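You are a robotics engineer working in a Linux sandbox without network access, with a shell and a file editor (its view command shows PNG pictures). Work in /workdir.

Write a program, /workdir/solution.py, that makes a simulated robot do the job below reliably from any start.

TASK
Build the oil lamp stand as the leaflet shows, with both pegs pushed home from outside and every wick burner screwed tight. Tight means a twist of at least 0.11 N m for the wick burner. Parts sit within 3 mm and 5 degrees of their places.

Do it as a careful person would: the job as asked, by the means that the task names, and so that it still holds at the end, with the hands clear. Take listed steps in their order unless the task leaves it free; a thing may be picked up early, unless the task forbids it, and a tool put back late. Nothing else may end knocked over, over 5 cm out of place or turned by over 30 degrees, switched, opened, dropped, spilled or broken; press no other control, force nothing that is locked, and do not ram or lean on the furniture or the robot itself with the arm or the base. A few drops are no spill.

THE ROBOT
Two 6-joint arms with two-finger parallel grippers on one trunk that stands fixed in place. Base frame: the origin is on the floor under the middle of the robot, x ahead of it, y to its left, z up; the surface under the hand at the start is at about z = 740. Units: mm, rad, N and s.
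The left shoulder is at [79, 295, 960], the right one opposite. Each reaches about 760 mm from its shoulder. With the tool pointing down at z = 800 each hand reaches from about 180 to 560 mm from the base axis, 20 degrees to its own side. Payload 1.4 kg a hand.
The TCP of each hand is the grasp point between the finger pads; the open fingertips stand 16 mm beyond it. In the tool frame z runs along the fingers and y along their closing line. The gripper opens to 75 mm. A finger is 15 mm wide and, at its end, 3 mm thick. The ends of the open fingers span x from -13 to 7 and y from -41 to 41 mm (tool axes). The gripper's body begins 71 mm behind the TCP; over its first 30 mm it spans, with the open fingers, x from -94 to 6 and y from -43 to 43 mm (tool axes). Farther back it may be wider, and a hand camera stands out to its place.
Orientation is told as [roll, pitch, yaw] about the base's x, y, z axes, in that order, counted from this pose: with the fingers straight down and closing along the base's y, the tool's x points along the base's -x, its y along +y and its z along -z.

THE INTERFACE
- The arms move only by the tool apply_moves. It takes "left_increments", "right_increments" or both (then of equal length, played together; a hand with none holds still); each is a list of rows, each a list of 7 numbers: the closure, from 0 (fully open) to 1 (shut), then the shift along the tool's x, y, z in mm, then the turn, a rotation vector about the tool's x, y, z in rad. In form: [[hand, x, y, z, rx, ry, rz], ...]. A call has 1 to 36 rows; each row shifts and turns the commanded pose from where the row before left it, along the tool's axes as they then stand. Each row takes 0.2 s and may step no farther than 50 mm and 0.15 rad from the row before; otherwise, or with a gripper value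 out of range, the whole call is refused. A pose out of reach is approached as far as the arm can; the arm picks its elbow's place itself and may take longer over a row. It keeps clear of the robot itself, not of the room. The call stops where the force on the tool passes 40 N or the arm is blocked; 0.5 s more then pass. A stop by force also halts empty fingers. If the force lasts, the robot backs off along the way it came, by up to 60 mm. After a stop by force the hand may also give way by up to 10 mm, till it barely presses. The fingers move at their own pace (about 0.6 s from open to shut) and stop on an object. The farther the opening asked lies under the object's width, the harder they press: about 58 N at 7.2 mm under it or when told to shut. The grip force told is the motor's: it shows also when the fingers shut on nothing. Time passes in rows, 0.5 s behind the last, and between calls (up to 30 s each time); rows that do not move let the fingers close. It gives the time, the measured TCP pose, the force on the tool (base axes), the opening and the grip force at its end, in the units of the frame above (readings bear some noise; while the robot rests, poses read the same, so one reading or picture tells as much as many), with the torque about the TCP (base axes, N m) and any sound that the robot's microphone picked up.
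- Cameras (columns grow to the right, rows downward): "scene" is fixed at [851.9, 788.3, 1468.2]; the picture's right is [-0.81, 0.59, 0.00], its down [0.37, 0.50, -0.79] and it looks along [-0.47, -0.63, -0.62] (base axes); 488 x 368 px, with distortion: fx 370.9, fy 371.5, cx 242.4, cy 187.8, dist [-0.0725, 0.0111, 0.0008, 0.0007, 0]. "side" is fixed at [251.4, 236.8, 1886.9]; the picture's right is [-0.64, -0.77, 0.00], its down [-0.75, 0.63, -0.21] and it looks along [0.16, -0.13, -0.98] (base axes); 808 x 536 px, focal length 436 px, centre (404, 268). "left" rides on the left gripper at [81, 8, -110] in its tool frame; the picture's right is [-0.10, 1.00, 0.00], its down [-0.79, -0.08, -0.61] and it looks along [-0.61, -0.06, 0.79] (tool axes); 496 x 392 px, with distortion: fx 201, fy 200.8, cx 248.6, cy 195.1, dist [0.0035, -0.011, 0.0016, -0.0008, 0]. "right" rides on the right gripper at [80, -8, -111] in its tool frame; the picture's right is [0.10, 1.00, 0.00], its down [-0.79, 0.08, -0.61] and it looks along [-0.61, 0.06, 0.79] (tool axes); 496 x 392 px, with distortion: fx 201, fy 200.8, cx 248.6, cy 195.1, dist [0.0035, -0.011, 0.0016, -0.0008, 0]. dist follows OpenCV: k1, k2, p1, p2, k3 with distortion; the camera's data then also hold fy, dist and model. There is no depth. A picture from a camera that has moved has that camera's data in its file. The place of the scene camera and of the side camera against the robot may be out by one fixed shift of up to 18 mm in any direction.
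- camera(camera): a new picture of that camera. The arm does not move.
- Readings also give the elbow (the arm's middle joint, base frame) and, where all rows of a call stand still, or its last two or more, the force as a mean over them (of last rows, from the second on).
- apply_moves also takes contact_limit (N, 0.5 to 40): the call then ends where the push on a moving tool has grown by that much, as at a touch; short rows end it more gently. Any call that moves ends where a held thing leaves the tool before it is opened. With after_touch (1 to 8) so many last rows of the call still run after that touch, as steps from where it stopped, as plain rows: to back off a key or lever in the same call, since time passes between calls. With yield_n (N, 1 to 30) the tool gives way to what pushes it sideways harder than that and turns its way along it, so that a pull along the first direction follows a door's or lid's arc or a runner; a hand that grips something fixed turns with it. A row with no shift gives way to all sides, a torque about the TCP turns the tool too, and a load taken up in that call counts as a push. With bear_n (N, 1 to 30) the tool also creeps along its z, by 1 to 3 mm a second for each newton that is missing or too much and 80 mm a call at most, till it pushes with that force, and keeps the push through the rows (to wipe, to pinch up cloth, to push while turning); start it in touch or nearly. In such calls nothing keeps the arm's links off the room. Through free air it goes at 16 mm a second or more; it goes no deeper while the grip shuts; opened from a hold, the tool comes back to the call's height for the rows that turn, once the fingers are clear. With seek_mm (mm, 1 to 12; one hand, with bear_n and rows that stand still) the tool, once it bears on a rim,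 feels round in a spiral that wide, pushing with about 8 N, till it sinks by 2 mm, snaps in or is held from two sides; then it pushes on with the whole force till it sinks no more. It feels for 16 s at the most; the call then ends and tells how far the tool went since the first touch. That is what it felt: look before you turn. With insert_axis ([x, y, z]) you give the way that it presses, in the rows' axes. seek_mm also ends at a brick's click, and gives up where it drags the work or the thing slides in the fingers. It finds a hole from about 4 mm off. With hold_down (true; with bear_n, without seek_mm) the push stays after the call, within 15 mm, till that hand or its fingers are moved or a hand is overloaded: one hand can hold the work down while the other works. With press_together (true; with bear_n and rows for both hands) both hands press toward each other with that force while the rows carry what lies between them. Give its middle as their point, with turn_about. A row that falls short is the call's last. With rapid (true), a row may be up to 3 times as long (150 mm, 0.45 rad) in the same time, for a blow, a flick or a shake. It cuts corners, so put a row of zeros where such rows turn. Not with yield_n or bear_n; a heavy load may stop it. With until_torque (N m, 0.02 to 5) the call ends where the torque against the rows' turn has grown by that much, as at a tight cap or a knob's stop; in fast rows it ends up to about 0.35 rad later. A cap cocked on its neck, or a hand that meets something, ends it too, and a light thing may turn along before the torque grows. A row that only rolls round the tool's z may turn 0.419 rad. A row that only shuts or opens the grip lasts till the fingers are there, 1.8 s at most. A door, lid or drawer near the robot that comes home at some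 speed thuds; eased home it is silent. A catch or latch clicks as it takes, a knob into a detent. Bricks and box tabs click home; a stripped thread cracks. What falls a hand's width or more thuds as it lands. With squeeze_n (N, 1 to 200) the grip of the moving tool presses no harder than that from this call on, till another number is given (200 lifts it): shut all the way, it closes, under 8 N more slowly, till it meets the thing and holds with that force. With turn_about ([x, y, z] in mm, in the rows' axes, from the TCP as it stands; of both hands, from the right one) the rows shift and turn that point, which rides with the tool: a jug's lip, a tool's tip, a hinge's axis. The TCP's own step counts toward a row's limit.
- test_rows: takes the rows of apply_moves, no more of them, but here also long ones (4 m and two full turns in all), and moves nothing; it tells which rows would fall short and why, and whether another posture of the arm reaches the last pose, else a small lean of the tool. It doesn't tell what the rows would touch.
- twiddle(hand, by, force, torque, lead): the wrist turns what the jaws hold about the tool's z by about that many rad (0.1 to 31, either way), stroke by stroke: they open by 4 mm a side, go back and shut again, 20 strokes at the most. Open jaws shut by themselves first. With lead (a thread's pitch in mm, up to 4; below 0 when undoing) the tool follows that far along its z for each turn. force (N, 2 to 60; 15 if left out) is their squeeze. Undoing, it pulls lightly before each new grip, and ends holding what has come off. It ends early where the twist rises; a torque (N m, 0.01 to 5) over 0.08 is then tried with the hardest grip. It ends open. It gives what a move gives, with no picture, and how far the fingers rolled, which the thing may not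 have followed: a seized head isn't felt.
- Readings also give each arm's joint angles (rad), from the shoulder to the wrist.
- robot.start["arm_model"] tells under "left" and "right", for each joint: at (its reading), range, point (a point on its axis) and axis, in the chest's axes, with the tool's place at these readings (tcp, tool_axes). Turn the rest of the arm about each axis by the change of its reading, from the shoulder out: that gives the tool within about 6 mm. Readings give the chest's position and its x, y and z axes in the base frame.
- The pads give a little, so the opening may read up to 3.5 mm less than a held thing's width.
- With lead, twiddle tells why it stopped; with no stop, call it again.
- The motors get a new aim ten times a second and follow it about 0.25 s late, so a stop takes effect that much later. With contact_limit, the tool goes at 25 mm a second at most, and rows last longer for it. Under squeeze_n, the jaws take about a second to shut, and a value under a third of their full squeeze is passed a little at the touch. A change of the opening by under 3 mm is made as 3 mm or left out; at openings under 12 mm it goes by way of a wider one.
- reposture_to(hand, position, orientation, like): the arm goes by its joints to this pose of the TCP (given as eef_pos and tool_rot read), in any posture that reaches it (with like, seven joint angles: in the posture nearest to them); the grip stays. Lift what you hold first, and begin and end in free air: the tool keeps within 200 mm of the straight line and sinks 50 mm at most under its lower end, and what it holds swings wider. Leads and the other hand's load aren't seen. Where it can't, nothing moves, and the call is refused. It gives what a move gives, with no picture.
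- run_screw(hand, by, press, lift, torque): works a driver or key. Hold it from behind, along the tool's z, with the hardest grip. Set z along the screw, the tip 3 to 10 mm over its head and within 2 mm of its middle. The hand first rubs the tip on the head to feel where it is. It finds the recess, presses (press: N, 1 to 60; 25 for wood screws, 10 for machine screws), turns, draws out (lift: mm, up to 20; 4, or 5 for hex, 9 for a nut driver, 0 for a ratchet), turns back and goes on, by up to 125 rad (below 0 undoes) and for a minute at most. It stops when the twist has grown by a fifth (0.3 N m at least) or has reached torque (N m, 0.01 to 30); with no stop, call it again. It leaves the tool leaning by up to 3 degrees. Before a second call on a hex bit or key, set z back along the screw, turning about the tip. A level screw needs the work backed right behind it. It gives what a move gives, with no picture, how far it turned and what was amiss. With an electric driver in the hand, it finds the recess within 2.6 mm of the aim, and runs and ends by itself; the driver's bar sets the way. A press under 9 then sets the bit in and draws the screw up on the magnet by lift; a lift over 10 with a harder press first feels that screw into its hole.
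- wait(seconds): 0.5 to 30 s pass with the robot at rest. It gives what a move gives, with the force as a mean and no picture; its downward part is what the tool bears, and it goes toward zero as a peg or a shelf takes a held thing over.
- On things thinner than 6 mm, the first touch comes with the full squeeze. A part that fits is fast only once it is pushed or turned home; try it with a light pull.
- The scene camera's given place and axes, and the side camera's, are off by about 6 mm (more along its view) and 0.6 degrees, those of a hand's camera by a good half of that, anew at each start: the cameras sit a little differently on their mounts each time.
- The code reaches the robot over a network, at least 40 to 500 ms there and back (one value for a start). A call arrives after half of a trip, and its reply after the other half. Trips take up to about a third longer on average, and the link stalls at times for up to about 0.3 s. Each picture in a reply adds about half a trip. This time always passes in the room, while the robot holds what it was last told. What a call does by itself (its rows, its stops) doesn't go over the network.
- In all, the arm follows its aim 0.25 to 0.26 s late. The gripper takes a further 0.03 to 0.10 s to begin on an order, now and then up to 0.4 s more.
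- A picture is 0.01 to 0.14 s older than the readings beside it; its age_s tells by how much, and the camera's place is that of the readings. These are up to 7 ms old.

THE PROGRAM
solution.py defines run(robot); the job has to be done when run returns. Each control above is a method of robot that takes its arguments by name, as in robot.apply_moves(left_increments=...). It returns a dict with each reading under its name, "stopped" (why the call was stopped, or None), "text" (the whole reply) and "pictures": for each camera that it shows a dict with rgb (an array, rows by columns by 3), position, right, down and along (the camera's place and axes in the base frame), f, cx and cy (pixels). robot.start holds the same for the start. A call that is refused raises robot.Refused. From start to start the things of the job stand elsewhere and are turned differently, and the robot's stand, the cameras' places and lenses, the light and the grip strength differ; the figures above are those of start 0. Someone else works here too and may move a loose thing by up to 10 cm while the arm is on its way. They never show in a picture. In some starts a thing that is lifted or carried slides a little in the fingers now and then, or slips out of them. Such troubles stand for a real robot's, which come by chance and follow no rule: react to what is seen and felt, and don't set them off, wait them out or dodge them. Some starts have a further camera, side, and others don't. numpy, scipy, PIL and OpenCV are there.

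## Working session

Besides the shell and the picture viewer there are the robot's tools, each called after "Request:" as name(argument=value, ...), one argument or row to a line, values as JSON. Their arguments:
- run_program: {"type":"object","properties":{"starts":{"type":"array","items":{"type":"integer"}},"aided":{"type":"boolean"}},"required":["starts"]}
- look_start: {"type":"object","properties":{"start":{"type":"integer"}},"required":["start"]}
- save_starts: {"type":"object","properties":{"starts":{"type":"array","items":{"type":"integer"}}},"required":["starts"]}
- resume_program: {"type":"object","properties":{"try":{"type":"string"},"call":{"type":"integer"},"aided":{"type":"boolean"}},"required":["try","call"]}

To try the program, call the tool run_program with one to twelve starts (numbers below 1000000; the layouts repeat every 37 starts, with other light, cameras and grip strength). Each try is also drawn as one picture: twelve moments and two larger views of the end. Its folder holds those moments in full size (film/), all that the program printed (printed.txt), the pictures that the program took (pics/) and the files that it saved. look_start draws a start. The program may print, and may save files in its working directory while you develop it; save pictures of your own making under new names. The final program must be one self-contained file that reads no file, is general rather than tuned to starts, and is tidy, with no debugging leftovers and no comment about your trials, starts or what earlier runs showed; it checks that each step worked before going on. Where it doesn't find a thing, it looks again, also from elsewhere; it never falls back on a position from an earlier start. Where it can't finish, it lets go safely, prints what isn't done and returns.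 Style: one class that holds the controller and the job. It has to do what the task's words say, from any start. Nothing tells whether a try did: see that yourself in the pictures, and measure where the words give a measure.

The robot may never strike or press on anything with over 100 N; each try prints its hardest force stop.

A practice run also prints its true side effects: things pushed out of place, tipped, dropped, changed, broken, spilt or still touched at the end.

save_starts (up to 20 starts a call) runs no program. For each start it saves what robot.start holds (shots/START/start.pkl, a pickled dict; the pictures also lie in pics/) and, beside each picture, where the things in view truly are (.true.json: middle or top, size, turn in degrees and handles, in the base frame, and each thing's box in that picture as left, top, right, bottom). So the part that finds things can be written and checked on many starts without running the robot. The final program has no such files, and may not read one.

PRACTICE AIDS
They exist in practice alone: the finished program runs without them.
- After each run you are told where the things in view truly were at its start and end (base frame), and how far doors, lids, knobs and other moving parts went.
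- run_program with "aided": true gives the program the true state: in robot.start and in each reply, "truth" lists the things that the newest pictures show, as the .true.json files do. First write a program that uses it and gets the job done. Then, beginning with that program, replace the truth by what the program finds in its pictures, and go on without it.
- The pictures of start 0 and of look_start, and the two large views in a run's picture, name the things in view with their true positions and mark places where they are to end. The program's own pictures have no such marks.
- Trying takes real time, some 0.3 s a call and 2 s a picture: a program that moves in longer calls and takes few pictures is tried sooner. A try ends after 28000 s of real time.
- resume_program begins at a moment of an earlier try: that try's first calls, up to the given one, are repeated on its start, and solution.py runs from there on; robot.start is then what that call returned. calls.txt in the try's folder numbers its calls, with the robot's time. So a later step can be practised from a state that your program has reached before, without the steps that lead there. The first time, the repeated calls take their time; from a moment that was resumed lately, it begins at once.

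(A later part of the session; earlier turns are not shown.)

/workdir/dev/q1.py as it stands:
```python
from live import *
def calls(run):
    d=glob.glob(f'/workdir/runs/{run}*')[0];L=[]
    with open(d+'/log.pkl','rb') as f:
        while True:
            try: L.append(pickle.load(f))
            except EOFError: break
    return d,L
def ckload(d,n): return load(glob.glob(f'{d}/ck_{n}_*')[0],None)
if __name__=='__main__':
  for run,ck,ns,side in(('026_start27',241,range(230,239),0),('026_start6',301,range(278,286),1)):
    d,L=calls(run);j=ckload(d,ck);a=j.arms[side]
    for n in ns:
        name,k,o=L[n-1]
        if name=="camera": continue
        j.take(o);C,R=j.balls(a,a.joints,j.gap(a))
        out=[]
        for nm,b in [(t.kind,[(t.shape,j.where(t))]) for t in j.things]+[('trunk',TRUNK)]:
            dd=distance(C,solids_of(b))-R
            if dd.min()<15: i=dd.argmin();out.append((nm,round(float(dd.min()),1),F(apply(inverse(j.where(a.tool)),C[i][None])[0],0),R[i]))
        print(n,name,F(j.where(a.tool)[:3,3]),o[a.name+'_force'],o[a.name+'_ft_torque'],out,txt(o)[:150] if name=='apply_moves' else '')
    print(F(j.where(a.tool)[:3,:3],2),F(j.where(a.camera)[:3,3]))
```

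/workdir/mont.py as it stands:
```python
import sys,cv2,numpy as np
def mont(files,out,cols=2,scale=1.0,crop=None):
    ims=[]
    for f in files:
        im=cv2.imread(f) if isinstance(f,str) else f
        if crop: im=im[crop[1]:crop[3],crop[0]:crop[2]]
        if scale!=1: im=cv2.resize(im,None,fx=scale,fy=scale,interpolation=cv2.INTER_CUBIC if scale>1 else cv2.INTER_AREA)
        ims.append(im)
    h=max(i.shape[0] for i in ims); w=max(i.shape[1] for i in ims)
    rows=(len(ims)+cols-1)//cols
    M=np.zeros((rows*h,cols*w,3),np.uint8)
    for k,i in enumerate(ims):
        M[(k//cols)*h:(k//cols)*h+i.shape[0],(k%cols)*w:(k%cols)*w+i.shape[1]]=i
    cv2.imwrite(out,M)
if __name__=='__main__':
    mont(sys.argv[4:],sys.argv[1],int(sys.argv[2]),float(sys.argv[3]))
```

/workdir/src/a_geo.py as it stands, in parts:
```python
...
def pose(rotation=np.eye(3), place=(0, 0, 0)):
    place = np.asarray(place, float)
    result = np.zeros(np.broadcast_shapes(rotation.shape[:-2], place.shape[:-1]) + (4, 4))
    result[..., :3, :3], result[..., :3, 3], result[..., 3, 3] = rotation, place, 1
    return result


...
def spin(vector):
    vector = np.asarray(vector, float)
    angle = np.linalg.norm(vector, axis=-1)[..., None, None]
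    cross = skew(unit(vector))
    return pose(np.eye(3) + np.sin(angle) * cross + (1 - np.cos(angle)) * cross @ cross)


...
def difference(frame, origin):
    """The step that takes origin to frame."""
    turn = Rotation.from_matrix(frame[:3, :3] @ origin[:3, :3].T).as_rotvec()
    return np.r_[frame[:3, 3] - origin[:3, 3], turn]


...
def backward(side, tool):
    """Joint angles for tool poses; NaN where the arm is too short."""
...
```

View /workdir/v/m2.png

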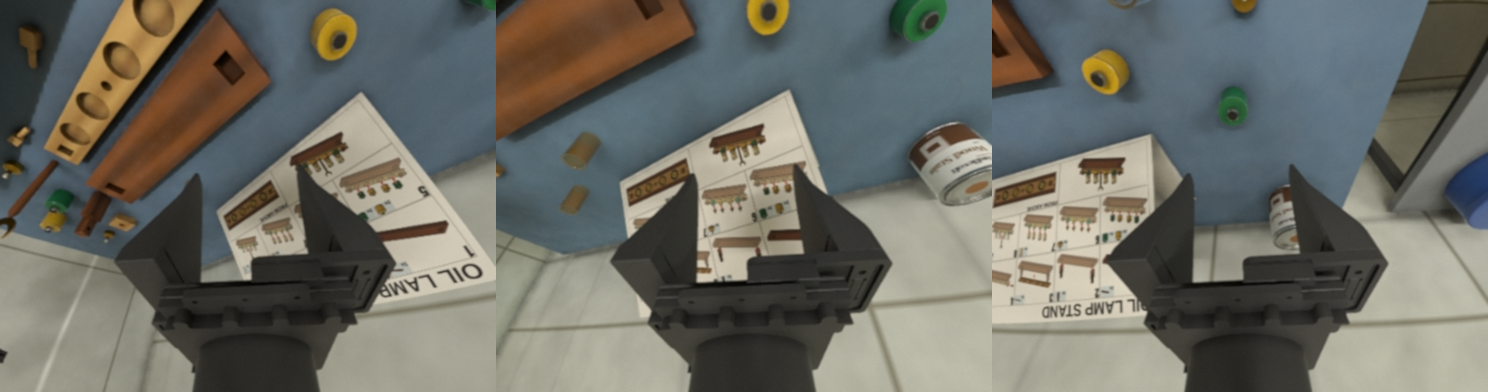

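Request:
run_program(
  starts=[101,96,92,81,89,82,100,105],
)

```text
start 101: the program ran to its end; ended at 2991 s after 1330 calls; force stops 0; side effects: none; picture: runs/033_start101/film.png
truly, at the start (base frame, mm): lamp stand base middle [401.0, -47.0, 755.0], turned -90.0 degrees; lamp rail middle [300.0, -20.0, 749.0], turned -92.0 degrees; stand post middle [316.0, 224.0, 796.0], turned -20.0 degrees; locking peg middle [212.0, -50.0, 748.0], turned -75.0 degrees; stand post middle [397.0, -314.0, 796.0], turned 55.0 degrees; locking peg middle [229.0, -229.0, 748.0], turned -103.0 degrees; green oil lamp middle [525.0, 415.0, 766.0], turned 46.0 degrees; glass chimney middle [283.0, 304.0, 771.0], turned -35.0 degrees; yellow oil lamp middle [458.0, 250.0, 766.0], turned 118.0 degrees; glass chimney middle [378.0, 328.0, 771.0], turned 41.0 degrees; yellow oil lamp middle [346.0, -500.0, 766.0], turned 47.0 degrees; glass chimney middle [622.0, -275.0, 771.0], turned 49.0 degrees; green oil lamp middle [332.0, -379.0, 766.0], turned 2.0 degrees; glass chimney middle [524.0, -120.0, 771.0], turned -1.0 degrees; crescent finial middle [288.0, -270.0, 828.0], turned -131.0 degrees; wick burner middle [404.0, 445.0, 757.0], turned -91.0 degrees
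truly, at the end (base frame, mm): lamp stand base middle [401.0, -47.0, 755.0], turned -90.0 degrees; lamp rail middle [401.0, -46.0, 827.0], turned -90.0 degrees; stand post middle [401.0, 131.0, 804.0], turned -90.0 degrees; locking peg middle [401.0, 138.0, 844.0], turned 90.0 degrees; stand post middle [401.0, -225.0, 804.0], turned 90.0 degrees; locking peg middle [401.0, -231.0, 844.0], turned 90.0 degrees; green oil lamp middle [400.0, 79.0, 850.0], turned -159.0 degrees; glass chimney middle [399.0, 79.0, 897.0], turned -105.0 degrees; yellow oil lamp middle [400.0, 2.0, 850.0], turned 30.0 degrees; glass chimney middle [399.0, 2.0, 897.0], turned -9.0 degrees; yellow oil lamp middle [401.0, -94.0, 850.0], turned -176.0 degrees; glass chimney middle [402.0, -93.0, 897.0], turned 72.0 degrees; green oil lamp middle [400.0, -172.0, 850.0], turned 93.0 degrees; glass chimney middle [400.0, -171.0, 897.0], turned -19.0 degrees; crescent finial middle [401.0, -46.0, 912.0], turned -91.0 degrees; wick burner middle [400.0, 2.0, 884.0], turned 164.0 degrees
The lamp stand is built.

start 96: the program ran to its end; ended at 2841 s after 1214 calls; force stops 0; side effects: none; picture: runs/033_start96/film.png
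truly, at the start (base frame, mm): lamp stand base middle [406.0, 20.0, 755.0], turned -90.0 degrees; lamp rail middle [300.0, 56.0, 749.0], turned -88.0 degrees; stand post middle [550.0, 106.0, 796.0], turned 137.0 degrees; locking peg middle [231.0, 68.0, 748.0], turned -103.0 degrees; stand post middle [511.0, 32.0, 796.0], turned 111.0 degrees; locking peg middle [189.0, -66.0, 748.0], turned -95.0 degrees; green oil lamp middle [300.0, 316.0, 766.0], turned 107.0 degrees; glass chimney middle [213.0, 469.0, 771.0], turned 88.0 degrees; yellow oil lamp middle [541.0, 292.0, 766.0], turned -98.0 degrees; glass chimney middle [529.0, 185.0, 771.0], turned 38.0 degrees; yellow oil lamp middle [538.0, -115.0, 766.0], turned 101.0 degrees; glass chimney middle [501.0, -238.0, 771.0], turned -4.0 degrees; green oil lamp middle [662.0, -251.0, 766.0], turned -34.0 degrees; glass chimney middle [333.0, -256.0, 771.0], turned 171.0 degrees; crescent finial middle [217.0, -459.0, 747.0], turned -6.0 degrees; wick burner middle [320.0, 505.0, 757.0], turned -64.0 degrees
truly, at the end (base frame, mm): lamp stand base middle [406.0, 20.0, 755.0], turned -90.0 degrees; lamp rail middle [406.0, 21.0, 827.0], turned -90.0 degrees; stand post middle [407.0, 199.0, 804.0], turned 90.0 degrees; locking peg middle [407.0, 205.0, 844.0], turned 90.0 degrees; stand post middle [406.0, -157.0, 804.0], turned 90.0 degrees; locking peg middle [406.0, -164.0, 844.0], turned 90.0 degrees; green oil lamp middle [407.0, 145.0, 850.0], turned 177.0 degrees; glass chimney middle [407.0, 144.0, 897.0], turned -30.0 degrees; yellow oil lamp middle [406.0, 69.0, 850.0], turned 0.0 degrees; glass chimney middle [406.0, 69.0, 897.0], turned 61.0 degrees; yellow oil lamp middle [405.0, -26.0,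 850.0], turned 99.0 degrees; glass chimney middle [405.0, -26.0, 897.0], turned 76.0 degrees; green oil lamp middle [404.0, -104.0, 850.0], turned 106.0 degrees; glass chimney middle [404.0, -103.0, 897.0], turned -140.0 degrees; crescent finial middle [406.0, 21.0, 912.0], turned 79.0 degrees; wick burner middle [406.0, 69.0, 884.0], turned 1.0 degrees
Setback: the chimney is not where it was
The lamp stand is built.

start 92: the program ran to its end; ended at 3459 s after 1705 calls; force stops 0; side effects: none; picture: runs/033_start92/film.png
truly, at the start (base frame, mm): lamp stand base middle [506.0, 170.0, 755.0], turned -90.0 degrees; lamp rail middle [396.0, 152.0, 749.0], turned 91.0 degrees; stand post middle [669.0, 398.0, 796.0], turned 144.0 degrees; locking peg middle [299.0, 272.0, 748.0], turned -110.0 degrees; stand post middle [708.0, -105.0, 796.0], turned 139.0 degrees; locking peg middle [332.0, -15.0, 748.0], turned -112.0 degrees; green oil lamp middle [288.0, 195.0, 766.0], turned 54.0 degrees; glass chimney middle [339.0, 420.0, 771.0], turned 68.0 degrees; yellow oil lamp middle [623.0, 164.0, 766.0], turned 64.0 degrees; glass chimney middle [385.0, 504.0, 771.0], turned 90.0 degrees; yellow oil lamp middle [646.0, 73.0, 766.0], turned 93.0 degrees; glass chimney middle [363.0, -144.0, 771.0], turned -84.0 degrees; green oil lamp middle [333.0, -219.0, 766.0], turned 124.0 degrees; glass chimney middle [524.0, -272.0, 771.0], turned -144.0 degrees; crescent finial middle [428.0, -130.0, 828.0], turned -116.0 degrees; wick burner middle [448.0, 651.0, 757.0], turned -9.0 degrees
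truly, at the end (base frame, mm): lamp stand base middle [506.0, 170.0, 755.0], turned -90.0 degrees; lamp rail middle [507.0, 169.0, 827.0], turned 90.0 degrees; stand post middle [507.0, 348.0, 804.0], turned 90.0 degrees; locking peg middle [507.0, 355.0, 844.0], turned 90.0 degrees; stand post middle [506.0, -8.0, 804.0], turned 90.0 degrees; locking peg middle [506.0, -15.0, 844.0], turned 90.0 degrees; green oil lamp middle [507.0, 295.0, 850.0], turned 168.0 degrees; glass chimney middle [508.0, 295.0, 897.0], turned 40.0 degrees; yellow oil lamp middle [506.0, 219.0, 850.0], turned -34.0 degrees; glass chimney middle [507.0, 121.0, 897.0], turned 88.0 degrees; yellow oil lamp middle [506.0, 122.0, 850.0], turned -136.0 degrees; glass chimney middle [506.0, 219.0, 897.0], turned -42.0 degrees; green oil lamp middle [506.0, 43.0, 850.0], turned -25.0 degrees; glass chimney middle [505.0, 43.0, 897.0], turned -82.0 degrees; crescent finial middle [507.0, 170.0, 912.0], turned -91.0 degrees; wick burner middle [506.0, 122.0, 884.0], turned 27.0 degrees
Setback: the hand does not get to the yellow
Setback: stopped in row 20 (left hand): the arm was blocked; the commanded pose is now the measured one
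Setback: stopped in row 31 (left hand): the arm was blocked; the commanded pose is now the measured one
Setback: stopped in row 23 (right hand): the arm was blocked; the commanded pose is now the measured one
Setback: stopped in row 19 (left hand): the arm was blocked (hand on something outside); the commanded pose is now the measured one
Setback: stopped in row 21 (right hand): the arm was blocked; the commanded pose is now the measured one
Setback: stopped in row 22 (right hand): the arm was blocked (hand on something outside); the commanded pose is now the measured one
Setback: stopped in row 25 (right hand): the arm was blocked (hand on something outside); the commanded pose is now the measured one
Setback: stopped in row 22 (right hand): the arm was blocked; the commanded pose is now the measured one
Setback: stopped in row 8 (right hand): the arm was blocked; the commanded pose is now the measured one
Setback: out of the left arm's reach
The lamp stand is built.

start 81: the program ran to its end; ended at 2564 s after 1271 calls; force stops 0; side effects: none; picture: runs/033_start81/film.png
truly, at the start (base frame, mm): lamp stand base middle [494.0, 32.0, 755.0], turned -88.0 degrees; lamp rail middle [371.0, 116.0, 749.0], turned -92.0 degrees; stand post middle [635.0, 134.0, 796.0], turned 94.0 degrees; locking peg middle [302.0, 111.0, 748.0], turned -86.0 degrees; stand post middle [600.0, 61.0, 796.0], turned 8.0 degrees; locking peg middle [284.0, -49.0, 748.0], turned -87.0 degrees; green oil lamp middle [568.0, 569.0, 766.0], turned 128.0 degrees; glass chimney middle [476.0, 289.0, 771.0], turned 53.0 degrees; yellow oil lamp middle [619.0, 311.0, 766.0], turned 115.0 degrees; glass chimney middle [653.0, 412.0, 771.0], turned -69.0 degrees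; yellow oil lamp middle [663.0, 18.0, 766.0], turned 85.0 degrees; glass chimney middle [674.0, -70.0, 771.0], turned -179.0 degrees; green oil lamp middle [478.0, -368.0, 766.0], turned 88.0 degrees; glass chimney middle [287.0, -165.0, 771.0], turned 104.0 degrees; crescent finial middle [348.0, -303.0, 828.0], turned 78.0 degrees; wick burner middle [541.0, 358.0, 757.0], turned -90.0 degrees
truly, at the end (base frame, mm): lamp stand base middle [494.0, 32.0, 755.0], turned -88.0 degrees; lamp rail middle [495.0, 33.0, 827.0], turned -88.0 degrees; stand post middle [487.0, 210.0, 804.0], turned 92.0 degrees; locking peg middle [486.0, 217.0, 844.0], turned 92.0 degrees; stand post middle [502.0, -146.0, 804.0], turned -88.0 degrees; locking peg middle [501.0, -153.0, 844.0], turned 93.0 degrees; green oil lamp middle [490.0, 157.0, 850.0], turned 43.0 degrees; glass chimney middle [490.0, 158.0, 897.0], turned -19.0 degrees; yellow oil lamp middle [493.0, 80.0, 850.0], turned 61.0 degrees; glass chimney middle [497.0, -16.0, 897.0], turned -135.0 degrees; yellow oil lamp middle [497.0, -15.0, 850.0], turned 62.0 degrees; glass chimney middle [502.0, -93.0, 897.0], turned 146.0 degrees; green oil lamp middle [501.0, -93.0, 850.0], turned 101.0 degrees; glass chimney middle [493.0, 81.0, 897.0], turned 144.0 degrees; crescent finial middle [495.0, 33.0, 912.0], turned 90.0 degrees; wick burner middle [493.0, 80.0, 884.0], turned -162.0 degrees
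Setback: stopped in row 19 (right hand): the arm was blocked; the commanded pose is now the measured one
Setback: stopped in row 8 (left hand): the arm was blocked; the commanded pose is now the measured one
The lamp stand is built.

start 89: the program ran to its end; ended at 2845 s after 1358 calls; force stops 0; side effects: none; picture: runs/033_start89/film.png
truly, at the start (base frame, mm): lamp stand base middle [456.0, 20.0, 755.0], turned -90.0 degrees; lamp rail middle [334.0, 25.0, 749.0], turned -92.0 degrees; stand post middle [556.0, 43.0, 796.0], turned 114.0 degrees; locking peg middle [237.0, 22.0, 748.0], turned -114.0 degrees; stand post middle [559.0, -13.0, 796.0], turned 150.0 degrees; locking peg middle [254.0, -76.0, 748.0], turned -103.0 degrees; green oil lamp middle [577.0, 174.0, 766.0], turned 91.0 degrees; glass chimney middle [403.0, 308.0, 771.0], turned 64.0 degrees; yellow oil lamp middle [322.0, 466.0, 766.0], turned 27.0 degrees; glass chimney middle [394.0, 441.0, 771.0], turned -68.0 degrees; yellow oil lamp middle [325.0, -261.0, 766.0], turned 78.0 degrees; glass chimney middle [401.0, -329.0, 771.0], turned -12.0 degrees; green oil lamp middle [438.0, -259.0, 766.0], turned -24.0 degrees; glass chimney middle [595.0, -225.0, 771.0], turned -138.0 degrees; crescent finial middle [460.0, -424.0, 828.0], turned 13.0 degrees; wick burner middle [228.0, 220.0, 757.0], turned 85.0 degrees
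truly, at the end (base frame, mm): lamp stand base middle [456.0, 20.0, 755.0], turned -90.0 degrees; lamp rail middle [456.0, 21.0, 827.0], turned -90.0 degrees; stand post middle [457.0, 199.0, 804.0], turned 90.0 degrees; locking peg middle [497.0, 268.0, 748.0], turned 139.0 degrees; stand post middle [456.0, -157.0, 804.0], turned 90.0 degrees; locking peg middle [455.0, -164.0, 844.0], turned 90.0 degrees; green oil lamp middle [456.0, 146.0, 850.0], turned 4.0 degrees; glass chimney middle [455.0, 70.0, 897.0], turned 22.0 degrees; yellow oil lamp middle [455.0, 70.0, 850.0], turned -89.0 degrees; glass chimney middle [457.0, 146.0, 897.0], turned -123.0 degrees; yellow oil lamp middle [456.0, -26.0, 850.0], turned -108.0 degrees; glass chimney middle [455.0, -102.0, 897.0], turned 25.0 degrees; green oil lamp middle [455.0, -104.0, 850.0], turned 88.0 degrees; glass chimney middle [457.0, -25.0, 897.0], turned -101.0 degrees; crescent finial middle [456.0, 21.0, 912.0], turned 90.0 degrees; wick burner middle [456.0, -26.0, 884.0], turned -179.0 degrees
Setback: the yellow is not where it was
Setback: stopped in row 24 (right hand): the arm was blocked (hand on something outside); the commanded pose is now the measured one
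Setback: stopped in row 23 (right hand): the arm was blocked; the commanded pose is now the measured one
The lamp stand is built.

start 82: the program ran to its end; ended at 946 s after 391 calls; force stops 0; side effects: none; picture: runs/033_start82/film.png
truly, at the start (base frame, mm): lamp stand base middle [396.0, 112.0, 755.0], turned -90.0 degrees; lamp rail middle [291.0, 120.0, 749.0], turned -90.0 degrees; stand post middle [497.0, 65.0, 796.0], turned 165.0 degrees; locking peg middle [171.0, 198.0, 748.0], turned -95.0 degrees; stand post middle [409.0, -276.0, 796.0], turned 79.0 degrees; locking peg middle [185.0, -18.0, 748.0], turned -51.0 degrees; green oil lamp middle [325.0, 371.0, 766.0], turned 42.0 degrees; glass chimney middle [520.0, 194.0, 771.0], turned -144.0 degrees; yellow oil lamp middle [455.0, 425.0, 766.0], turned -47.0 degrees; glass chimney middle [216.0, 293.0, 771.0], turned -89.0 degrees; yellow oil lamp middle [402.0, -199.0, 766.0], turned -117.0 degrees; glass chimney middle [555.0, -182.0, 771.0], turned 152.0 degrees; green oil lamp middle [487.0, -354.0, 766.0], turned 168.0 degrees; glass chimney middle [211.0, -110.0, 771.0], turned -15.0 degrees; crescent finial middle [439.0, -143.0, 828.0], turned 176.0 degrees; wick burner middle [177.0, 363.0, 757.0], turned -108.0 degrees
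truly, at the end (base frame, mm): lamp stand base middle [396.0, 112.0, 755.0], turned -90.0 degrees; lamp rail middle [396.0, 112.0, 827.0], turned -90.0 degrees; stand post middle [397.0, 290.0, 804.0], turned -90.0 degrees; stand post middle [396.0, -66.0, 804.0], turned 90.0 degrees; locking peg middle [398.0, 306.0, 844.0], turned -90.0 degrees; green oil lamp middle [325.0, 371.0, 766.0], turned 42.0 degrees; glass chimney middle [520.0, 194.0, 771.0], turned -144.0 degrees; yellow oil lamp middle [455.0, 425.0, 766.0], turned -47.0 degrees; glass chimney middle [216.0, 293.0, 771.0], turned -89.0 degrees; yellow oil lamp middle [402.0, -199.0, 766.0], turned -117.0 degrees; glass chimney middle [555.0, -182.0, 771.0], turned 152.0 degrees; green oil lamp middle [487.0, -354.0, 766.0], turned 168.0 degrees; glass chimney middle [211.0, -110.0, 771.0], turned -15.0 degrees; crescent finial middle [439.0, -143.0, 828.0], turned 176.0 degrees; wick burner middle [177.0, 363.0, 757.0], turned -108.0 degrees; wick burner middle [258.0, 445.0, 757.0], turned -140.0 degrees
Setback: no grip reaches the peg
Setback: the peg is not found
Setback: no grip reaches the peg
Setback: no grip reaches the peg
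Setback: no grip reaches the peg
Setback: no grip reaches the peg
Setback: no grip reaches the peg
Setback: no grip reaches the peg
Setback: no grip reaches the peg
Setback: no grip reaches the peg
Setback: no grip reaches the peg
Setback: no grip reaches the peg
Not done: peg, peg, green, yellow, yellow, green, burner, burner, burner, burner, chimney, chimney, chimney, chimney, finial

start 100: the program ran to its end; ended at 959 s after 442 calls; force stops 0; side effects: none; picture: runs/033_start100/film.png
truly, at the start (base frame, mm): lamp stand base middle [566.0, 5.0, 755.0], turned -83.0 degrees; lamp rail middle [443.0, 77.0, 749.0], turned -90.0 degrees; stand post middle [715.0, 395.0, 796.0], turned -103.0 degrees; locking peg middle [345.0, 190.0, 748.0], turned -119.0 degrees; stand post middle [707.0, -99.0, 796.0], turned 146.0 degrees; locking peg middle [336.0, -82.0, 748.0], turned -63.0 degrees; green oil lamp middle [700.0, 250.0, 766.0], turned 97.0 degrees; glass chimney middle [523.0, 384.0, 771.0], turned 145.0 degrees; yellow oil lamp middle [497.0, 519.0, 766.0], turned -168.0 degrees; glass chimney middle [377.0, 341.0, 771.0], turned 164.0 degrees; yellow oil lamp middle [711.0, -33.0, 766.0], turned 177.0 degrees; glass chimney middle [402.0, -199.0, 771.0], turned 36.0 degrees; green oil lamp middle [414.0, -372.0, 766.0], turned -15.0 degrees; glass chimney middle [450.0, -263.0, 771.0], turned 90.0 degrees; crescent finial middle [679.0, -212.0, 828.0], turned -163.0 degrees; wick burner middle [344.0, 58.0, 757.0], turned 109.0 degrees
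truly, at the end (base frame, mm): lamp stand base middle [563.0, 4.0, 755.0], turned -84.0 degrees; lamp rail middle [453.0, 78.0, 749.0], turned -87.0 degrees; stand post middle [545.0, 181.0, 804.0], turned -84.0 degrees; locking peg middle [345.0, 190.0, 748.0], turned -119.0 degrees; stand post middle [582.0, -173.0, 804.0], turned 96.0 degrees; locking peg middle [336.0, -82.0, 748.0], turned -63.0 degrees; green oil lamp middle [700.0, 250.0, 766.0], turned 97.0 degrees; glass chimney middle [523.0, 384.0, 771.0], turned 145.0 degrees; yellow oil lamp middle [497.0, 519.0, 766.0], turned -168.0 degrees; glass chimney middle [377.0, 341.0, 771.0], turned 164.0 degrees; yellow oil lamp middle [384.0, -510.0, 766.0], turned 103.0 degrees; glass chimney middle [402.0, -199.0, 771.0], turned 36.0 degrees; green oil lamp middle [414.0, -372.0, 766.0], turned -15.0 degrees; glass chimney middle [450.0, -263.0, 771.0], turned 90.0 degrees; crescent finial middle [679.0, -212.0, 828.0], turned -163.0 degrees; wick burner middle [344.0, 58.0, 757.0], turned 109.0 degrees
Setback: the hand does not get to the post
Setback: the fingers missed the rail
Setback: the fingers missed the rail
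Setback: the fingers missed the rail
Setback: the fingers missed the rail
Setback: the fingers missed the rail
Setback: the fingers missed the rail
Setback: the fingers missed the rail
Setback: the fingers missed the rail
Setback: the fingers missed the rail
Setback: the fingers missed the rail
Setback: the fingers missed the rail
Setback: the fingers missed the rail
Not done: rail, peg, peg, green, yellow, yellow, green, burner, burner, burner, burner, chimney, chimney, chimney, chimney, finial

start 105: the program ran to its end; ended at 3277 s after 1545 calls; force stops 0; side effects: none; picture: runs/033_start105/film.png
truly, at the start (base frame, mm): lamp stand base middle [540.0, 67.0, 755.0], turned -90.0 degrees; lamp rail middle [382.0, 82.0, 749.0], turned -88.0 degrees; stand post middle [314.0, 295.0, 796.0], turned -165.0 degrees; locking peg middle [304.0, 183.0, 748.0], turned -106.0 degrees; stand post middle [673.0, -93.0, 796.0], turned -166.0 degrees; locking peg middle [296.0, -45.0, 748.0], turned -100.0 degrees; green oil lamp middle [450.0, 527.0, 766.0], turned 43.0 degrees; glass chimney middle [326.0, 445.0, 771.0], turned -73.0 degrees; yellow oil lamp middle [598.0, 448.0, 766.0], turned -93.0 degrees; glass chimney middle [667.0, 239.0, 771.0], turned 146.0 degrees; yellow oil lamp middle [495.0, -185.0, 766.0], turned 175.0 degrees; glass chimney middle [298.0, -125.0, 771.0], turned 39.0 degrees; green oil lamp middle [680.0, -204.0, 766.0], turned 48.0 degrees; glass chimney middle [484.0, -376.0, 771.0], turned -138.0 degrees; crescent finial middle [669.0, 51.0, 828.0], turned -37.0 degrees; wick burner middle [462.0, 398.0, 757.0], turned -117.0 degrees
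truly, at the end (base frame, mm): lamp stand base middle [540.0, 67.0, 755.0], turned -90.0 degrees; lamp rail middle [540.0, 68.0, 827.0], turned -90.0 degrees; stand post middle [540.0, 245.0, 804.0], turned -90.0 degrees; locking peg middle [540.0, 252.0, 844.0], turned 90.0 degrees; stand post middle [541.0, -111.0, 804.0], turned -90.0 degrees; locking peg middle [541.0, -117.0, 844.0], turned 90.0 degrees; green oil lamp middle [541.0, 193.0, 850.0], turned 169.0 degrees; glass chimney middle [541.0, 194.0, 897.0], turned -121.0 degrees; yellow oil lamp middle [541.0, 116.0, 850.0], turned -161.0 degrees; glass chimney middle [542.0, 19.0, 897.0], turned 155.0 degrees; yellow oil lamp middle [541.0, 20.0, 850.0], turned -82.0 degrees; glass chimney middle [542.0, 115.0, 897.0], turned 91.0 degrees; green oil lamp middle [540.0, -56.0, 850.0], turned 73.0 degrees; glass chimney middle [541.0, -57.0, 897.0], turned -84.0 degrees; crescent finial middle [541.0, 68.0, 912.0], turned -89.0 degrees; wick burner middle [541.0, 116.0, 884.0], turned -179.0 degrees
Setback: stopped in row 22 (right hand): the arm was blocked; the commanded pose is now the measured one
Setback: stopped in row 20 (right hand): the arm was blocked; the commanded pose is now the measured one
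The lamp stand is built.
```

```bash
cd /workdir && tail -70 /tmp/mem.txt | awk 'NR%8==0'
for s in 92 81 89 105; do echo == $s; grep -B3 "SETBACK" runs/033_start$s/ev.txt | grep -v "  look\|  relax\| CK \|^--" | cut -c1-260; done
```

```text
04:15:18 1152 2831 188 185 183 0.18
04:23:18 1156 2828 188 185 183 0.06
04:31:18 1130 2853 188 185 183 0.06
04:39:18 1149 2835 199 188 185 0.27
04:47:19 1005 2979 185 180 178 0.14
04:55:19 619 3364 181 179 18 0.06
05:03:19 493 3490 181 18 15 0.00
05:11:19 361 3623 18 13 5 0.00
== 92
 411  764.1 SETBACK Setback the hand does not get to the yellow advance>carry_out>pick>approach
 942 1898.2   STOP stopped in row 20 (left hand): the arm was blocked; the commanded pose is now the measured one left joints allow a turn about the tool's z of: [1.92, -2.269] | stops so far: 1 | stopped in row 20 (left hand): the arm was blocked; the command
 943 1903.6 SETBACK Setback stopped in row 20 (left hand): the arm was blocked; the commanded pose is now the measured one advance>screw>stroke
 975 1974.6   STOP stopped in row 31 (left hand): the arm was blocked; the commanded pose is now the measured one left joints allow a turn about the tool's z of: [1.047, -2.967] | stops so far: 2 | stopped in row 31 (left hand): the arm was blocked; the comman
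 976 1982.8 SETBACK Setback stopped in row 31 (left hand): the arm was blocked; the commanded pose is now the measured one advance>screw>stroke
1001 2033.9   STOP stopped in row 23 (right hand): the arm was blocked; the commanded pose is now the measured one right joints allow a turn about the tool's z of: [1.396, -2.793] | stops so far: 3 | stopped in row 23 (right hand): the arm was blocked; the com
1002 2040.4 SETBACK Setback stopped in row 23 (right hand): the arm was blocked; the commanded pose is now the measured one advance>screw>stroke
1157 2400.1   STOP stopped in row 19 (left hand): the arm was blocked (hand on something outside); the commanded pose is now the measured one left joints allow a turn about the tool's z of: [1.92, -2.269] | stops so far: 4 | stopped in row 19 (left hand): the 
1158 2405.3 SETBACK Setback stopped in row 19 (left hand): the arm was blocked (hand on something outside); the commanded pose is now the measured one advance>screw>stroke
1183 2455.6   STOP stopped in row 21 (right hand): the arm was blocked; the commanded pose is now the measured one right joints allow a turn about the tool's z of: [1.745, -2.269] | stops so far: 5 | stopped in row 21 (right hand): the arm was blocked; the com
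1184 2461.2 SETBACK Setback stopped in row 21 (right hand): the arm was blocked; the commanded pose is now the measured one advance>screw>stroke
1216 2529.7   STOP stopped in row 22 (right hand): the arm was blocked (hand on something outside); the commanded pose is now the measured one right joints allow a turn about the tool's z of: [1.92, -2.094] | stops so far: 6 | stopped in row 22 (right hand): t
1217 2535.4 SETBACK Setback stopped in row 22 (right hand): the arm was blocked (hand on something outside); the commanded pose is now the measured one advance>screw>stroke
1241 2582.5   STOP stopped in row 25 (right hand): the arm was blocked (hand on something outside); the commanded pose is now the measured one right joints allow a turn about the tool's z of: [1.396, -2.793] | stops so far: 7 | stopped in row 25 (right hand): 
1242 2589.5 SETBACK Setback stopped in row 25 (right hand): the arm was blocked (hand on something outside); the commanded pose is now the measured one advance>screw>stroke
1273 2657.2   STOP stopped in row 22 (right hand): the arm was blocked; the commanded pose is now the measured one right joints allow a turn about the tool's z of: [1.92, -2.094] | stops so far: 8 | stopped in row 22 (right hand): the arm was blocked; the comm
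1274 2663.0 SETBACK Setback stopped in row 22 (right hand): the arm was blocked; the commanded pose is now the measured one advance>screw>stroke
1305 2724.9   STOP stopped in row 8 (right hand): the arm was blocked; the commanded pose is now the measured one right joints allow a turn about the tool's z of: [0.698, -1.047] | stops so far: 9 | stopped in row 8 (right hand): the arm was blocked; the comma
1306 2727.9 SETBACK Setback stopped in row 8 (right hand): the arm was blocked; the commanded pose is now the measured one advance>screw>stroke
1387 2893.6   stroke h-0.18 f22 tw0.170 lag[1.0, -25.0, 27.0, -16.0, -8.0, -13.0] F[-0.1, 0.4, -0.1]
1394 2908.8   stroke h-0.07 f26 tw0.290 lag[-4.0, -24.0, 17.0, -16.0, -19.0, -30.0] F[-0.2, 0.3, 0.8]
1394 2908.8 SETBACK Setback out of the left arm's reach advance>screw>glide>through
== 81
1022 2087.4   STOP stopped in row 19 (right hand): the arm was blocked; the commanded pose is now the measured one right joints allow a turn about the tool's z of: [1.92, -2.094] | stops so far: 1 | stopped in row 19 (right hand): the arm was blocked; the comm
1023 2092.6 SETBACK Setback stopped in row 19 (right hand): the arm was blocked; the commanded pose is now the measured one advance>screw>stroke
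1053 2162.8   STOP stopped in row 8 (left hand): the arm was blocked; the commanded pose is now the measured one left joints allow a turn about the tool's z of: [2.443, -1.745] | stops so far: 2 | stopped in row 8 (left hand): the arm was blocked; the commande
1054 2165.7 SETBACK Setback stopped in row 8 (left hand): the arm was blocked; the commanded pose is now the measured one advance>screw>stroke
== 89
 324  601.5   LOSE yellow[326.0, 467.0, 740.0] weed
 324  601.5 SETBACK Setback the yellow is not where it was advance>carry_out>pick>approach>check
 894 1907.5   STOP stopped in row 24 (right hand): the arm was blocked (hand on something outside); the commanded pose is now the measured one right joints allow a turn about the tool's z of: [1.396, -2.793] | stops so far: 1 | stopped in row 24 (right hand): 
 895 1913.7 SETBACK Setback stopped in row 24 (right hand): the arm was blocked (hand on something outside); the commanded pose is now the measured one advance>screw>stroke
 936 2020.2   STOP stopped in row 23 (right hand): the arm was blocked; the commanded pose is now the measured one right joints allow a turn about the tool's z of: [2.094, -1.92] | stops so far: 2 | stopped in row 23 (right hand): the arm was blocked; the comm
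 937 2026.0 SETBACK Setback stopped in row 23 (right hand): the arm was blocked; the commanded pose is now the measured one advance>screw>stroke
== 105
 998 2089.2   STOP stopped in row 22 (right hand): the arm was blocked; the commanded pose is now the measured one right joints allow a turn about the tool's z of: [1.571, -2.443] | stops so far: 1 | stopped in row 22 (right hand): the arm was blocked; the com
 999 2095.2 SETBACK Setback stopped in row 22 (right hand): the arm was blocked; the commanded pose is now the measured one advance>screw>stroke
1021 2146.1   STOP stopped in row 20 (right hand): the arm was blocked; the commanded pose is now the measured one right joints allow a turn about the tool's z of: [2.094, -1.92] | stops so far: 2 | stopped in row 20 (right hand): the arm was blocked; the comm
1022 2151.5 SETBACK Setback stopped in row 20 (right hand): the arm was blocked; the commanded pose is now the measured one advance>screw>stroke
```

```bash
cd /workdir && for s in 92 81; do echo == $s; grep "SCREW\|grip\|stroke h\|SETBACK" runs/033_start$s/ev.txt | cut -c1-110 | awk '/SCREW/{n=0} {n++; a[NR]=$0} END{for(i=1;i<=NR;i++) if (a[i]!~/stroke h/ || a[i+1]!~/stroke h/ || a[i+2]!~/stroke h/|| a[i+3]!~/stroke h/) print a[i]}' | grep -v "SCREW" | sed 's/SETBACK Setback//; s/stroke //; s/\.0,/,/g; s/\.0\]/]/g' | tail -n +1 | head -70; done; ls runs/033_start92 | grep -v ck_
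```

```text
== 92
 411  764.1  the hand does not get to the yellow advance>carry_out>pick>approach
 562 1026.2   grip left tilt 10 [7.33, 4.97]
 625 1186.3   h0.95 f18 tw0.140 lag[-1, -18, 14, -7, 15, -13] F[-0.6, 1.1, -0.1]
 633 1206.8   h0.14 f22 tw0.180 lag[-1, -22, 14, -12, 15, -22] F[-1.2, -0.2, 0.1]
 641 1226.9   h-0.05 f26 tw0.230 lag[0, -27, 15, -15, 17, -26] F[1.8, -0.6, -0.5]
 682 1297.1   grip left tilt 10 [7.33, 4.97]
 771 1508.9   h0.30 f22 tw0.180 lag[-2, -18, -5, 11, 4, -26] F[-0.7, -0.8, 0.4]
 782 1531.7   h0.19 f26 tw0.180 lag[1, -24, -4, 1, -0, -19] F[3.2, -0.5, 3.2]
 791 1553.6   h0.36 f30 tw0.280 lag[2, -23, -0, -4, 10, -29] F[0.7, 0.4, 0.5]
 832 1625.2   grip left tilt 20 [7.07, 4.71]
 919 1843.1   h0.51 f18 tw0.140 lag[1, -0, -10, 9, -14, -19] F[0.6, 0.2, -0.8]
 926 1863.4   h0.32 f26 tw0.160 lag[1, -13, -8, -1, -18, -11] F[-0.3, -0.1, 1]
 935 1885.4   h0.33 f30 tw0.160 lag[-2, -25, -11, 6, -27, -18] F[1.6, -1.4, 1.5]
 943 1903.6  stopped in row 20 (left hand): the arm was blocked; the commanded pose is now the 
 948 1910.1   grip left tilt 56 [7.07, 4.97]
 958 1932.3   h0.19 f11 tw0.110 lag[2, -8, 1, -7, -7, -4] F[0.1, 0.4, 0.7]
 967 1957.7   h0.05 f26 tw0.100 lag[-4, -27, 1, -23, -31, -12] F[-0.5, 0.9, 0.8]
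 976 1982.8  stopped in row 31 (left hand): the arm was blocked; the commanded pose is now the 
 980 1988.8   grip right tilt 50 [1.57, 0]
 995 2021.8   h0.38 f11 tw0.080 lag[-3, -4, 3, -1, -2, 23] F[-0.5, -1.5, 0.6]
1002 2040.4  stopped in row 23 (right hand): the arm was blocked; the commanded pose is now the
1007 2047.7   grip left tilt 10 [7.07, 4.97]
1021 2086.1   h0.48 f11 tw0.200 lag[-4, -10, 8, -1, 6, -23] F[-0.9, 0.1, 0.1]
1030 2106.6   h0.35 f26 tw0.290 lag[-5, -16, -3, 4, 10, -31] F[-0.2, -0.2, 0.1]
1078 2189.2   grip left tilt 30 [6.81, 4.71]
1134 2344.3   h1.07 f18 tw0.070 lag[-4, -13, -3, -5, -12, -0] F[1.2, -1.4, 0.3]
1143 2366.3   h0.38 f22 tw0.020 lag[-8, -16, 4, -8, -12, -2] F[1.3, 0.1, 0]
1150 2386.5   h-0.21 f26 tw0.200 lag[-8, -22, 6, -14, -24, -24] F[-0.4, 0.2, 0]
1158 2405.3  stopped in row 19 (left hand): the arm was blocked (hand on something outside); th
1162 2411.1   grip right tilt 40 [1.57, 0]
1176 2443.2   h0.41 f11 tw0.150 lag[-5, -12, 10, -18, 0, 17] F[-3.2, -4.7, -1.6]
1184 2461.2  stopped in row 21 (right hand): the arm was blocked; the commanded pose is now the
1188 2467.4   grip right tilt 80 [8.12, 5.76]
1205 2504.8   h0.09 f11 tw0.050 lag[-4, -1, -9, 26, -6, 29] F[1.9, 3.7, -0.2]
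1217 2535.4  stopped in row 22 (right hand): the arm was blocked (hand on something outside); t
1221 2542.3   grip right tilt 40 [1.57, 0]
1234 2570.2   h0.11 f11 tw0.100 lag[-3, -5, -1, -12, 8, 8] F[-2.8, -2.7, -0.6]
1242 2589.5  stopped in row 25 (right hand): the arm was blocked (hand on something outside); t
1246 2595.8   grip right tilt 80 [8.12, 5.76]
1262 2631.9   h0.37 f11 tw0.100 lag[-3, -14, 6, -6, 13, -0] F[-1.8, -3.3, -0.3]
1274 2663.0  stopped in row 22 (right hand): the arm was blocked; the commanded pose is now the
1278 2669.8   grip right tilt 40 [1.57, 0.26]
1291 2697.1   h0.40 f11 tw0.100 lag[-2, -8, -2, -14, 8, 16] F[0.1, 0.4, 0.2]
1300 2715.8   h0.31 f11 tw0.110 lag[-5, -5, 2, -10, 5, 7] F[2.9, 1.3, -0.1]
1306 2727.9  stopped in row 8 (right hand): the arm was blocked; the commanded pose is now the 
1310 2733.3   grip left tilt 20 [6.02, 4.71]
1380 2878.4   h0.77 f18 tw0.150 lag[1, 2, -16, 11, -12, -22] F[0, -0.4, 0.7]
1387 2893.6   h-0.18 f22 tw0.170 lag[1, -25, 27, -16, -8, -13] F[-0.1, 0.4, -0.1]
1394 2908.8   h-0.07 f26 tw0.290 lag[-4, -24, 17, -16, -19, -30] F[-0.2, 0.3, 0.8]
1394 2908.8  out of the left arm's reach advance>screw>glide>through
== 81
 500  882.7   grip left tilt 10 [7.07, 4.71]
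 603 1131.4   h0.25 f32 tw0.190 lag[-1, -12, -25, 23, 15, -18] F[-2.6, 0.3, -0.8]
 613 1154.1   h-0.16 f32 tw0.200 lag[-1, -14, -20, 15, 6, -15] F[1.5, -0.7, 0.2]
 623 1176.2   h-0.10 f32 tw0.220 lag[-2, -10, -28, 21, 3, -13] F[-3.6, 1.2, -1.2]
 656 1237.8   grip left tilt 20 [7.07, 4.71]
 735 1433.2   h0.31 f22 tw0.190 lag[1, -11, -2, 4, -15, -22] F[0.1, -0.6, -0.1]
 744 1454.9   h0.18 f26 tw0.190 lag[0, -27, 8, -11, -23, -18] F[-4.2, 2.1, 0.4]
 750 1473.3   h0.13 f30 tw0.270 lag[-1, -24, -3, -6, -22, -27] F[-0.1, 0.1, 1.2]
 799 1565.6   grip right tilt 20 [7.85, 5.5]
 851 1697.6   h1.00 f18 tw0.060 lag[0, -2, -11, 5, 4, 7] F[0.9, -0.2, 0.6]
 863 1723.0   h0.32 f22 tw0.080 lag[3, -20, 10, -9, 3, 4] F[-0.8, -0.2, 0.5]
 872 1745.4   h-0.19 f26 tw0.210 lag[2, -16, 3, -10, 6, 18] F[1.8, 0.9, 0.8]
 913 1816.5   grip right tilt 30 [7.85, 5.76]
 998 2030.6   h0.96 f18 tw0.150 lag[-9, -5, -0, -6, 14, 10] F[0.7, 0.4, 0.2]
1010 2056.2   h0.29 f22 tw0.160 lag[-6, -9, 8, -16, 15, 19] F[-0.2, -0.8, -0.6]
1017 2076.6   h0.00 f26 tw0.150 lag[-8, -16, -6, -10, 19, 25] F[0.5, -0.2, 0]
1023 2092.6  stopped in row 19 (right hand): the arm was blocked; the commanded pose is now the
1027 2098.3   grip left tilt 45 [6.02, 4.45]
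1038 2127.8   h-0.49 f11 tw0.140 lag[-2, -2, -6, 5, -2, -9] F[-2.3, 0.9, 0.2]
1047 2150.4   h-0.54 f26 tw0.170 lag[-5, -23, 10, -12, -30, -20] F[0.9, -1.1, 1.4]
1054 2165.7  stopped in row 8 (left hand): the arm was blocked; the commanded pose is now the m
1058 2171.9   grip left tilt 45 [6.02, 4.45]
1069 2190.3   h-0.59 f11 tw0.040 lag[-1, -13, 16, -15, -7, -0] F[-2.1, 0.8, -0.7]
1075 2209.1   h-0.37 f26 tw0.240 lag[-5, -24, 23, -23, -26, -23] F[1.2, -1.1, 1.5]
calls.txt
ev.txt
film
film.png
log.pkl
o
pics
printed.txt
solution.py
```

```bash
cd /workdir && grep -n "class Tap" -A22 dev/dbg.py | cut -c1-220; cat dev/rp.py | cut -c1-220
```

```text
32:class Tap:
33-    """logs all calls"""
34-    def __init__(s,r): s.r=r;s.start=r.start;s.Refused=r.Refused;s.log=[];s.n=0
35-    def __getattr__(s,name):
36-        def f(**k):
37-            o=getattr(s.r,name)(**k);s.n+=1
38-            c={q:v for q,v in o.items() if q!='pictures'};c['pictures']={n:{q:v for q,v in p.items() if q!='rgb'} for n,p in o.get('pictures',{}).items()}
39-            s.log=s.log[-20:]+[(name,k,c)]
40-            with open('log.pkl','ab') as f: pickle.dump((name,k,c),f)
41-            return o
42-        return f
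43-def seed_truth(j,s):
44-    for k,T in truth_of(s): j.new_thing(k,T,spread([1,1,.1],[.001,.001,.012])).trusted=True
45-def startno():
46-    import os;return int(os.getcwd().split('start')[-1].split('_')[0])
47-def F(x,n=1): return np.round(np.array(x,float),n).tolist()
48-def shot(j,v,name,scale=2): cv2.imwrite(name+'.png',overlay(j,v,scale,label=name))
49-def warmup(j):
50-    for a in j.arms:
51-        v=j.snap(a,j.robot.start['pictures'][a.name]);j.calibrate_camera(v);j.track(v)
52-    for a in j.arms:
53-        for p,h,t in(((300,380,980),10,15),((330,200,960),-25,20),((400,330,960),-50,10),((300,400,1000),10,15)):
54-            j.travel(a,aimed(np.array(p)*[1,a.side,1],np.radians(h)*a.side,np.radians(t)));j.look(a)
"""replays a recorded run against the present code (as long as the calls are of the same kinds)"""
from q1 import *
import tempfile
class Done(Exception): pass
class Replay:
    class Refused(Exception): pass
    def __init__(s,run,n,stop):
        s.d,s.L=calls(run);s.base=0
        ev=open(s.d+'/ev.txt').readline()
        if 'resumed' in ev: s.base=int(ev.split()[0])
        s.i,s.stop,s.n=n,stop,0
        P=[p for p in sorted(glob.glob(s.d+'/pics/*.png'),key=lambda p:int(os.path.basename(p).split('_')[0]))]
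        I=[i+1+s.base for i,l in enumerate(s.L) if l[0]=='camera'];s.P=dict(zip(I,P[-len(I):]))
    def reply(s,i):
        name,k,o=s.L[i-1-s.base];o=dict(o)
        if name=='camera':
            c=k['camera'];o['pictures']={c:dict(o['pictures'][c],rgb=rgb(s.P[i]))}
        return name,k,o
    def __getattr__(s,name):
        if name.startswith('__'): raise AttributeError(name)
        def f(**k):
            s.i+=1;s.n+=1
            if s.i>s.stop: raise Done()
            nm,_,o=s.reply(s.i)
            if nm!=name: print('DIVERGED at',s.i,name,'was',nm);raise Done()
            return o
        return f
def replay(run,stop,cls=Live,start=None):
    d=glob.glob(f'/workdir/runs/{run}*')[0]
    n,p=max((int(p.split('ck_')[1].split('_')[0]),p) for p in glob.glob(d+'/ck_*') if int(p.split('ck_')[1].split('_')[0])<=(start or stop-1))
    os.makedirs('/tmp/rp_start'+d.split('start')[-1],exist_ok=True);os.chdir('/tmp/rp_start'+d.split('start')[-1]);os.system('rm -rf ev.txt o ck_*')
    j=load(p,Replay(run,n,stop),cls)
    try: j.build()
    except Done: pass
    return j
```

```bash
cd /workdir && cat > dev/k1.py <<'EOF'
from q1 import *
R=[]
for s in (101,96,92,81,89,105):
    d,L=calls(f'033_start{s}')
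    for i,(n,k,o) in enumerate(L):
        if n!='apply_moves': continue
        pk=L[i-1][1]
        if pk.get('squeeze_n')!=50: continue
        nm='left' if 'left_increments' in k else 'right';side=1 if nm=='left' else -1
        P=lambda o:pose(Rotation.from_euler('xyz',o[nm+'_tool_rot']).as_matrix(),o[nm+'_eef_pos'])@DOWN
        T=P(L[i-1][2]);rows=k[nm+'_increments']
        st=o['stopped'];m=int(st.split('row ')[1].split()[0]) if st else len(rows)
        for r in rows[:m]: T=T@pose(spin(np.array(r[4:]))[:3,:3],r[1:4])
        if st:
            # the measured pose where the stroke would be
            pass
        e=difference(T,P(o));q=backward(side,T)-backward(side,P(o))
        R.append((bool(st),np.linalg.norm(e[:3]),np.linalg.norm(e[3:]),np.abs(q).max(),m,len(rows),s,i+1,F(q,2),F(P(o)[:3,3]-P(L[i-1][2])[:3,3])))
ok=[r for r in R if not r[0]];bad=[r for r in R if r[0]]
for c in(1,2,3): print('ok max',c,[round(r[c],2) for r in sorted(ok,key=lambda r:-r[c])[:8]])
for r in bad: print(F(r[1:4],2),*r[4:])
for r in sorted(ok,key=lambda r:-r[1])[:4]: print('ok',F(r[1:4],2),*r[4:])
EOF
./py dev/k1.py
```

```text
ok max 1 [np.float64(144.44), np.float64(141.41), np.float64(139.54), np.float64(135.32), np.float64(134.45), np.float64(130.58), np.float64(126.86), np.float64(124.09)]
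ok max 2 [np.float64(0.47), np.float64(0.44), np.float64(0.41), np.float64(0.39), np.float64(0.39), np.float64(0.38), np.float64(0.36), np.float64(0.35)]
ok max 3 [np.float64(0.29), np.float64(0.22), np.float64(0.21), np.float64(0.21), np.float64(0.2), np.float64(0.19), np.float64(0.19), np.float64(0.18)]
[147.82, 0.51, 0.25] 20 30 92 942 [-0.02, 0.24, 0.08, 0.16, -0.06, -0.25] [-0.7, 3.1, -2.6]
[170.93, 0.56, 0.25] 31 31 92 975 [-0.02, 0.18, 0.11, 0.25, 0.22, -0.04] [3.4, 13.2, -8.2]
[150.64, 0.43, 0.22] 23 23 92 1001 [0.01, 0.18, 0.03, 0.22, -0.1, 0.03] [-4.8, 9.1, -5.0]
[178.99, 0.61, 0.29] 19 28 92 1157 [-0.03, 0.24, 0.08, 0.29, -0.04, -0.25] [1.1, 6.1, -3.3]
[186.65, 0.59, 0.33] 21 25 92 1183 [0.03, 0.25, 0.03, 0.33, 0.08, 0.21] [-2.1, 4.5, -5.1]
[264.88, 0.88, 0.59] 22 34 92 1216 [0.11, 0.24, 0.04, 0.59, 0.33, 0.09] [-13.6, 2.6, -7.2]
[192.36, 0.59, 0.26] 25 25 92 1241 [0.02, 0.21, 0.12, 0.26, -0.09, 0.04] [-7.6, 5.5, -5.6]
[257.31, 0.85, 0.6] 22 34 92 1273 [0.08, 0.23, 0.03, 0.6, 0.26, 0.07] [-17.5, 2.3, -12.8]
[183.35, 0.6, 0.28] 8 22 92 1305 [0.02, 0.12, 0.28, 0.09, 0.23, 0.12] [-0.8, 0.0, -3.0]
[167.03, 0.57, 0.27] 19 29 81 1022 [0.02, 0.2, 0.09, 0.27, 0.08, 0.23] [-6.7, 2.9, -0.3]
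[217.2, 0.73, 0.36] 8 25 81 1053 [-0.03, 0.19, 0.14, 0.36, -0.13, -0.09] [-2.7, 1.4, -3.4]
[120.94, 0.45, 0.28] 24 29 89 894 [0.01, 0.2, 0.07, 0.15, 0.04, 0.28] [-2.8, 4.4, -6.8]
[243.13, 0.87, 0.54] 23 35 89 936 [0.09, 0.21, 0.11, 0.54, 0.18, 0.21] [-16.1, 1.5, -13.9]
[173.97, 0.56, 0.34] 22 28 105 998 [0.03, 0.24, 0.03, 0.34, 0.02, 0.22] [-4.8, 5.6, -3.8]
[258.77, 0.89, 0.59] 20 30 105 1021 [0.13, 0.24, 0.04, 0.59, 0.39, 0.1] [-14.9, 2.8, -2.5]
ok [144.44, 0.47, 0.21] 30 30 92 965 [-0.02, 0.14, 0.1, 0.2, 0.21, -0.03] [-1.5, 15.3, -20.9]
ok [141.41, 0.39, 0.21] 25 25 81 1045 [-0.02, 0.15, 0.14, 0.07, 0.21, -0.03] [4.5, 6.8, -15.6]
ok [139.54, 0.41, 0.17] 28 28 105 1047 [0.0, 0.17, 0.1, 0.13, -0.11, 0.02] [-13.1, 10.2, -16.6]
ok [135.32, 0.44, 0.29] 33 33 89 926 [0.01, 0.14, 0.1, 0.12, -0.29, 0.02] [-15.3, 10.1, -30.6]
```

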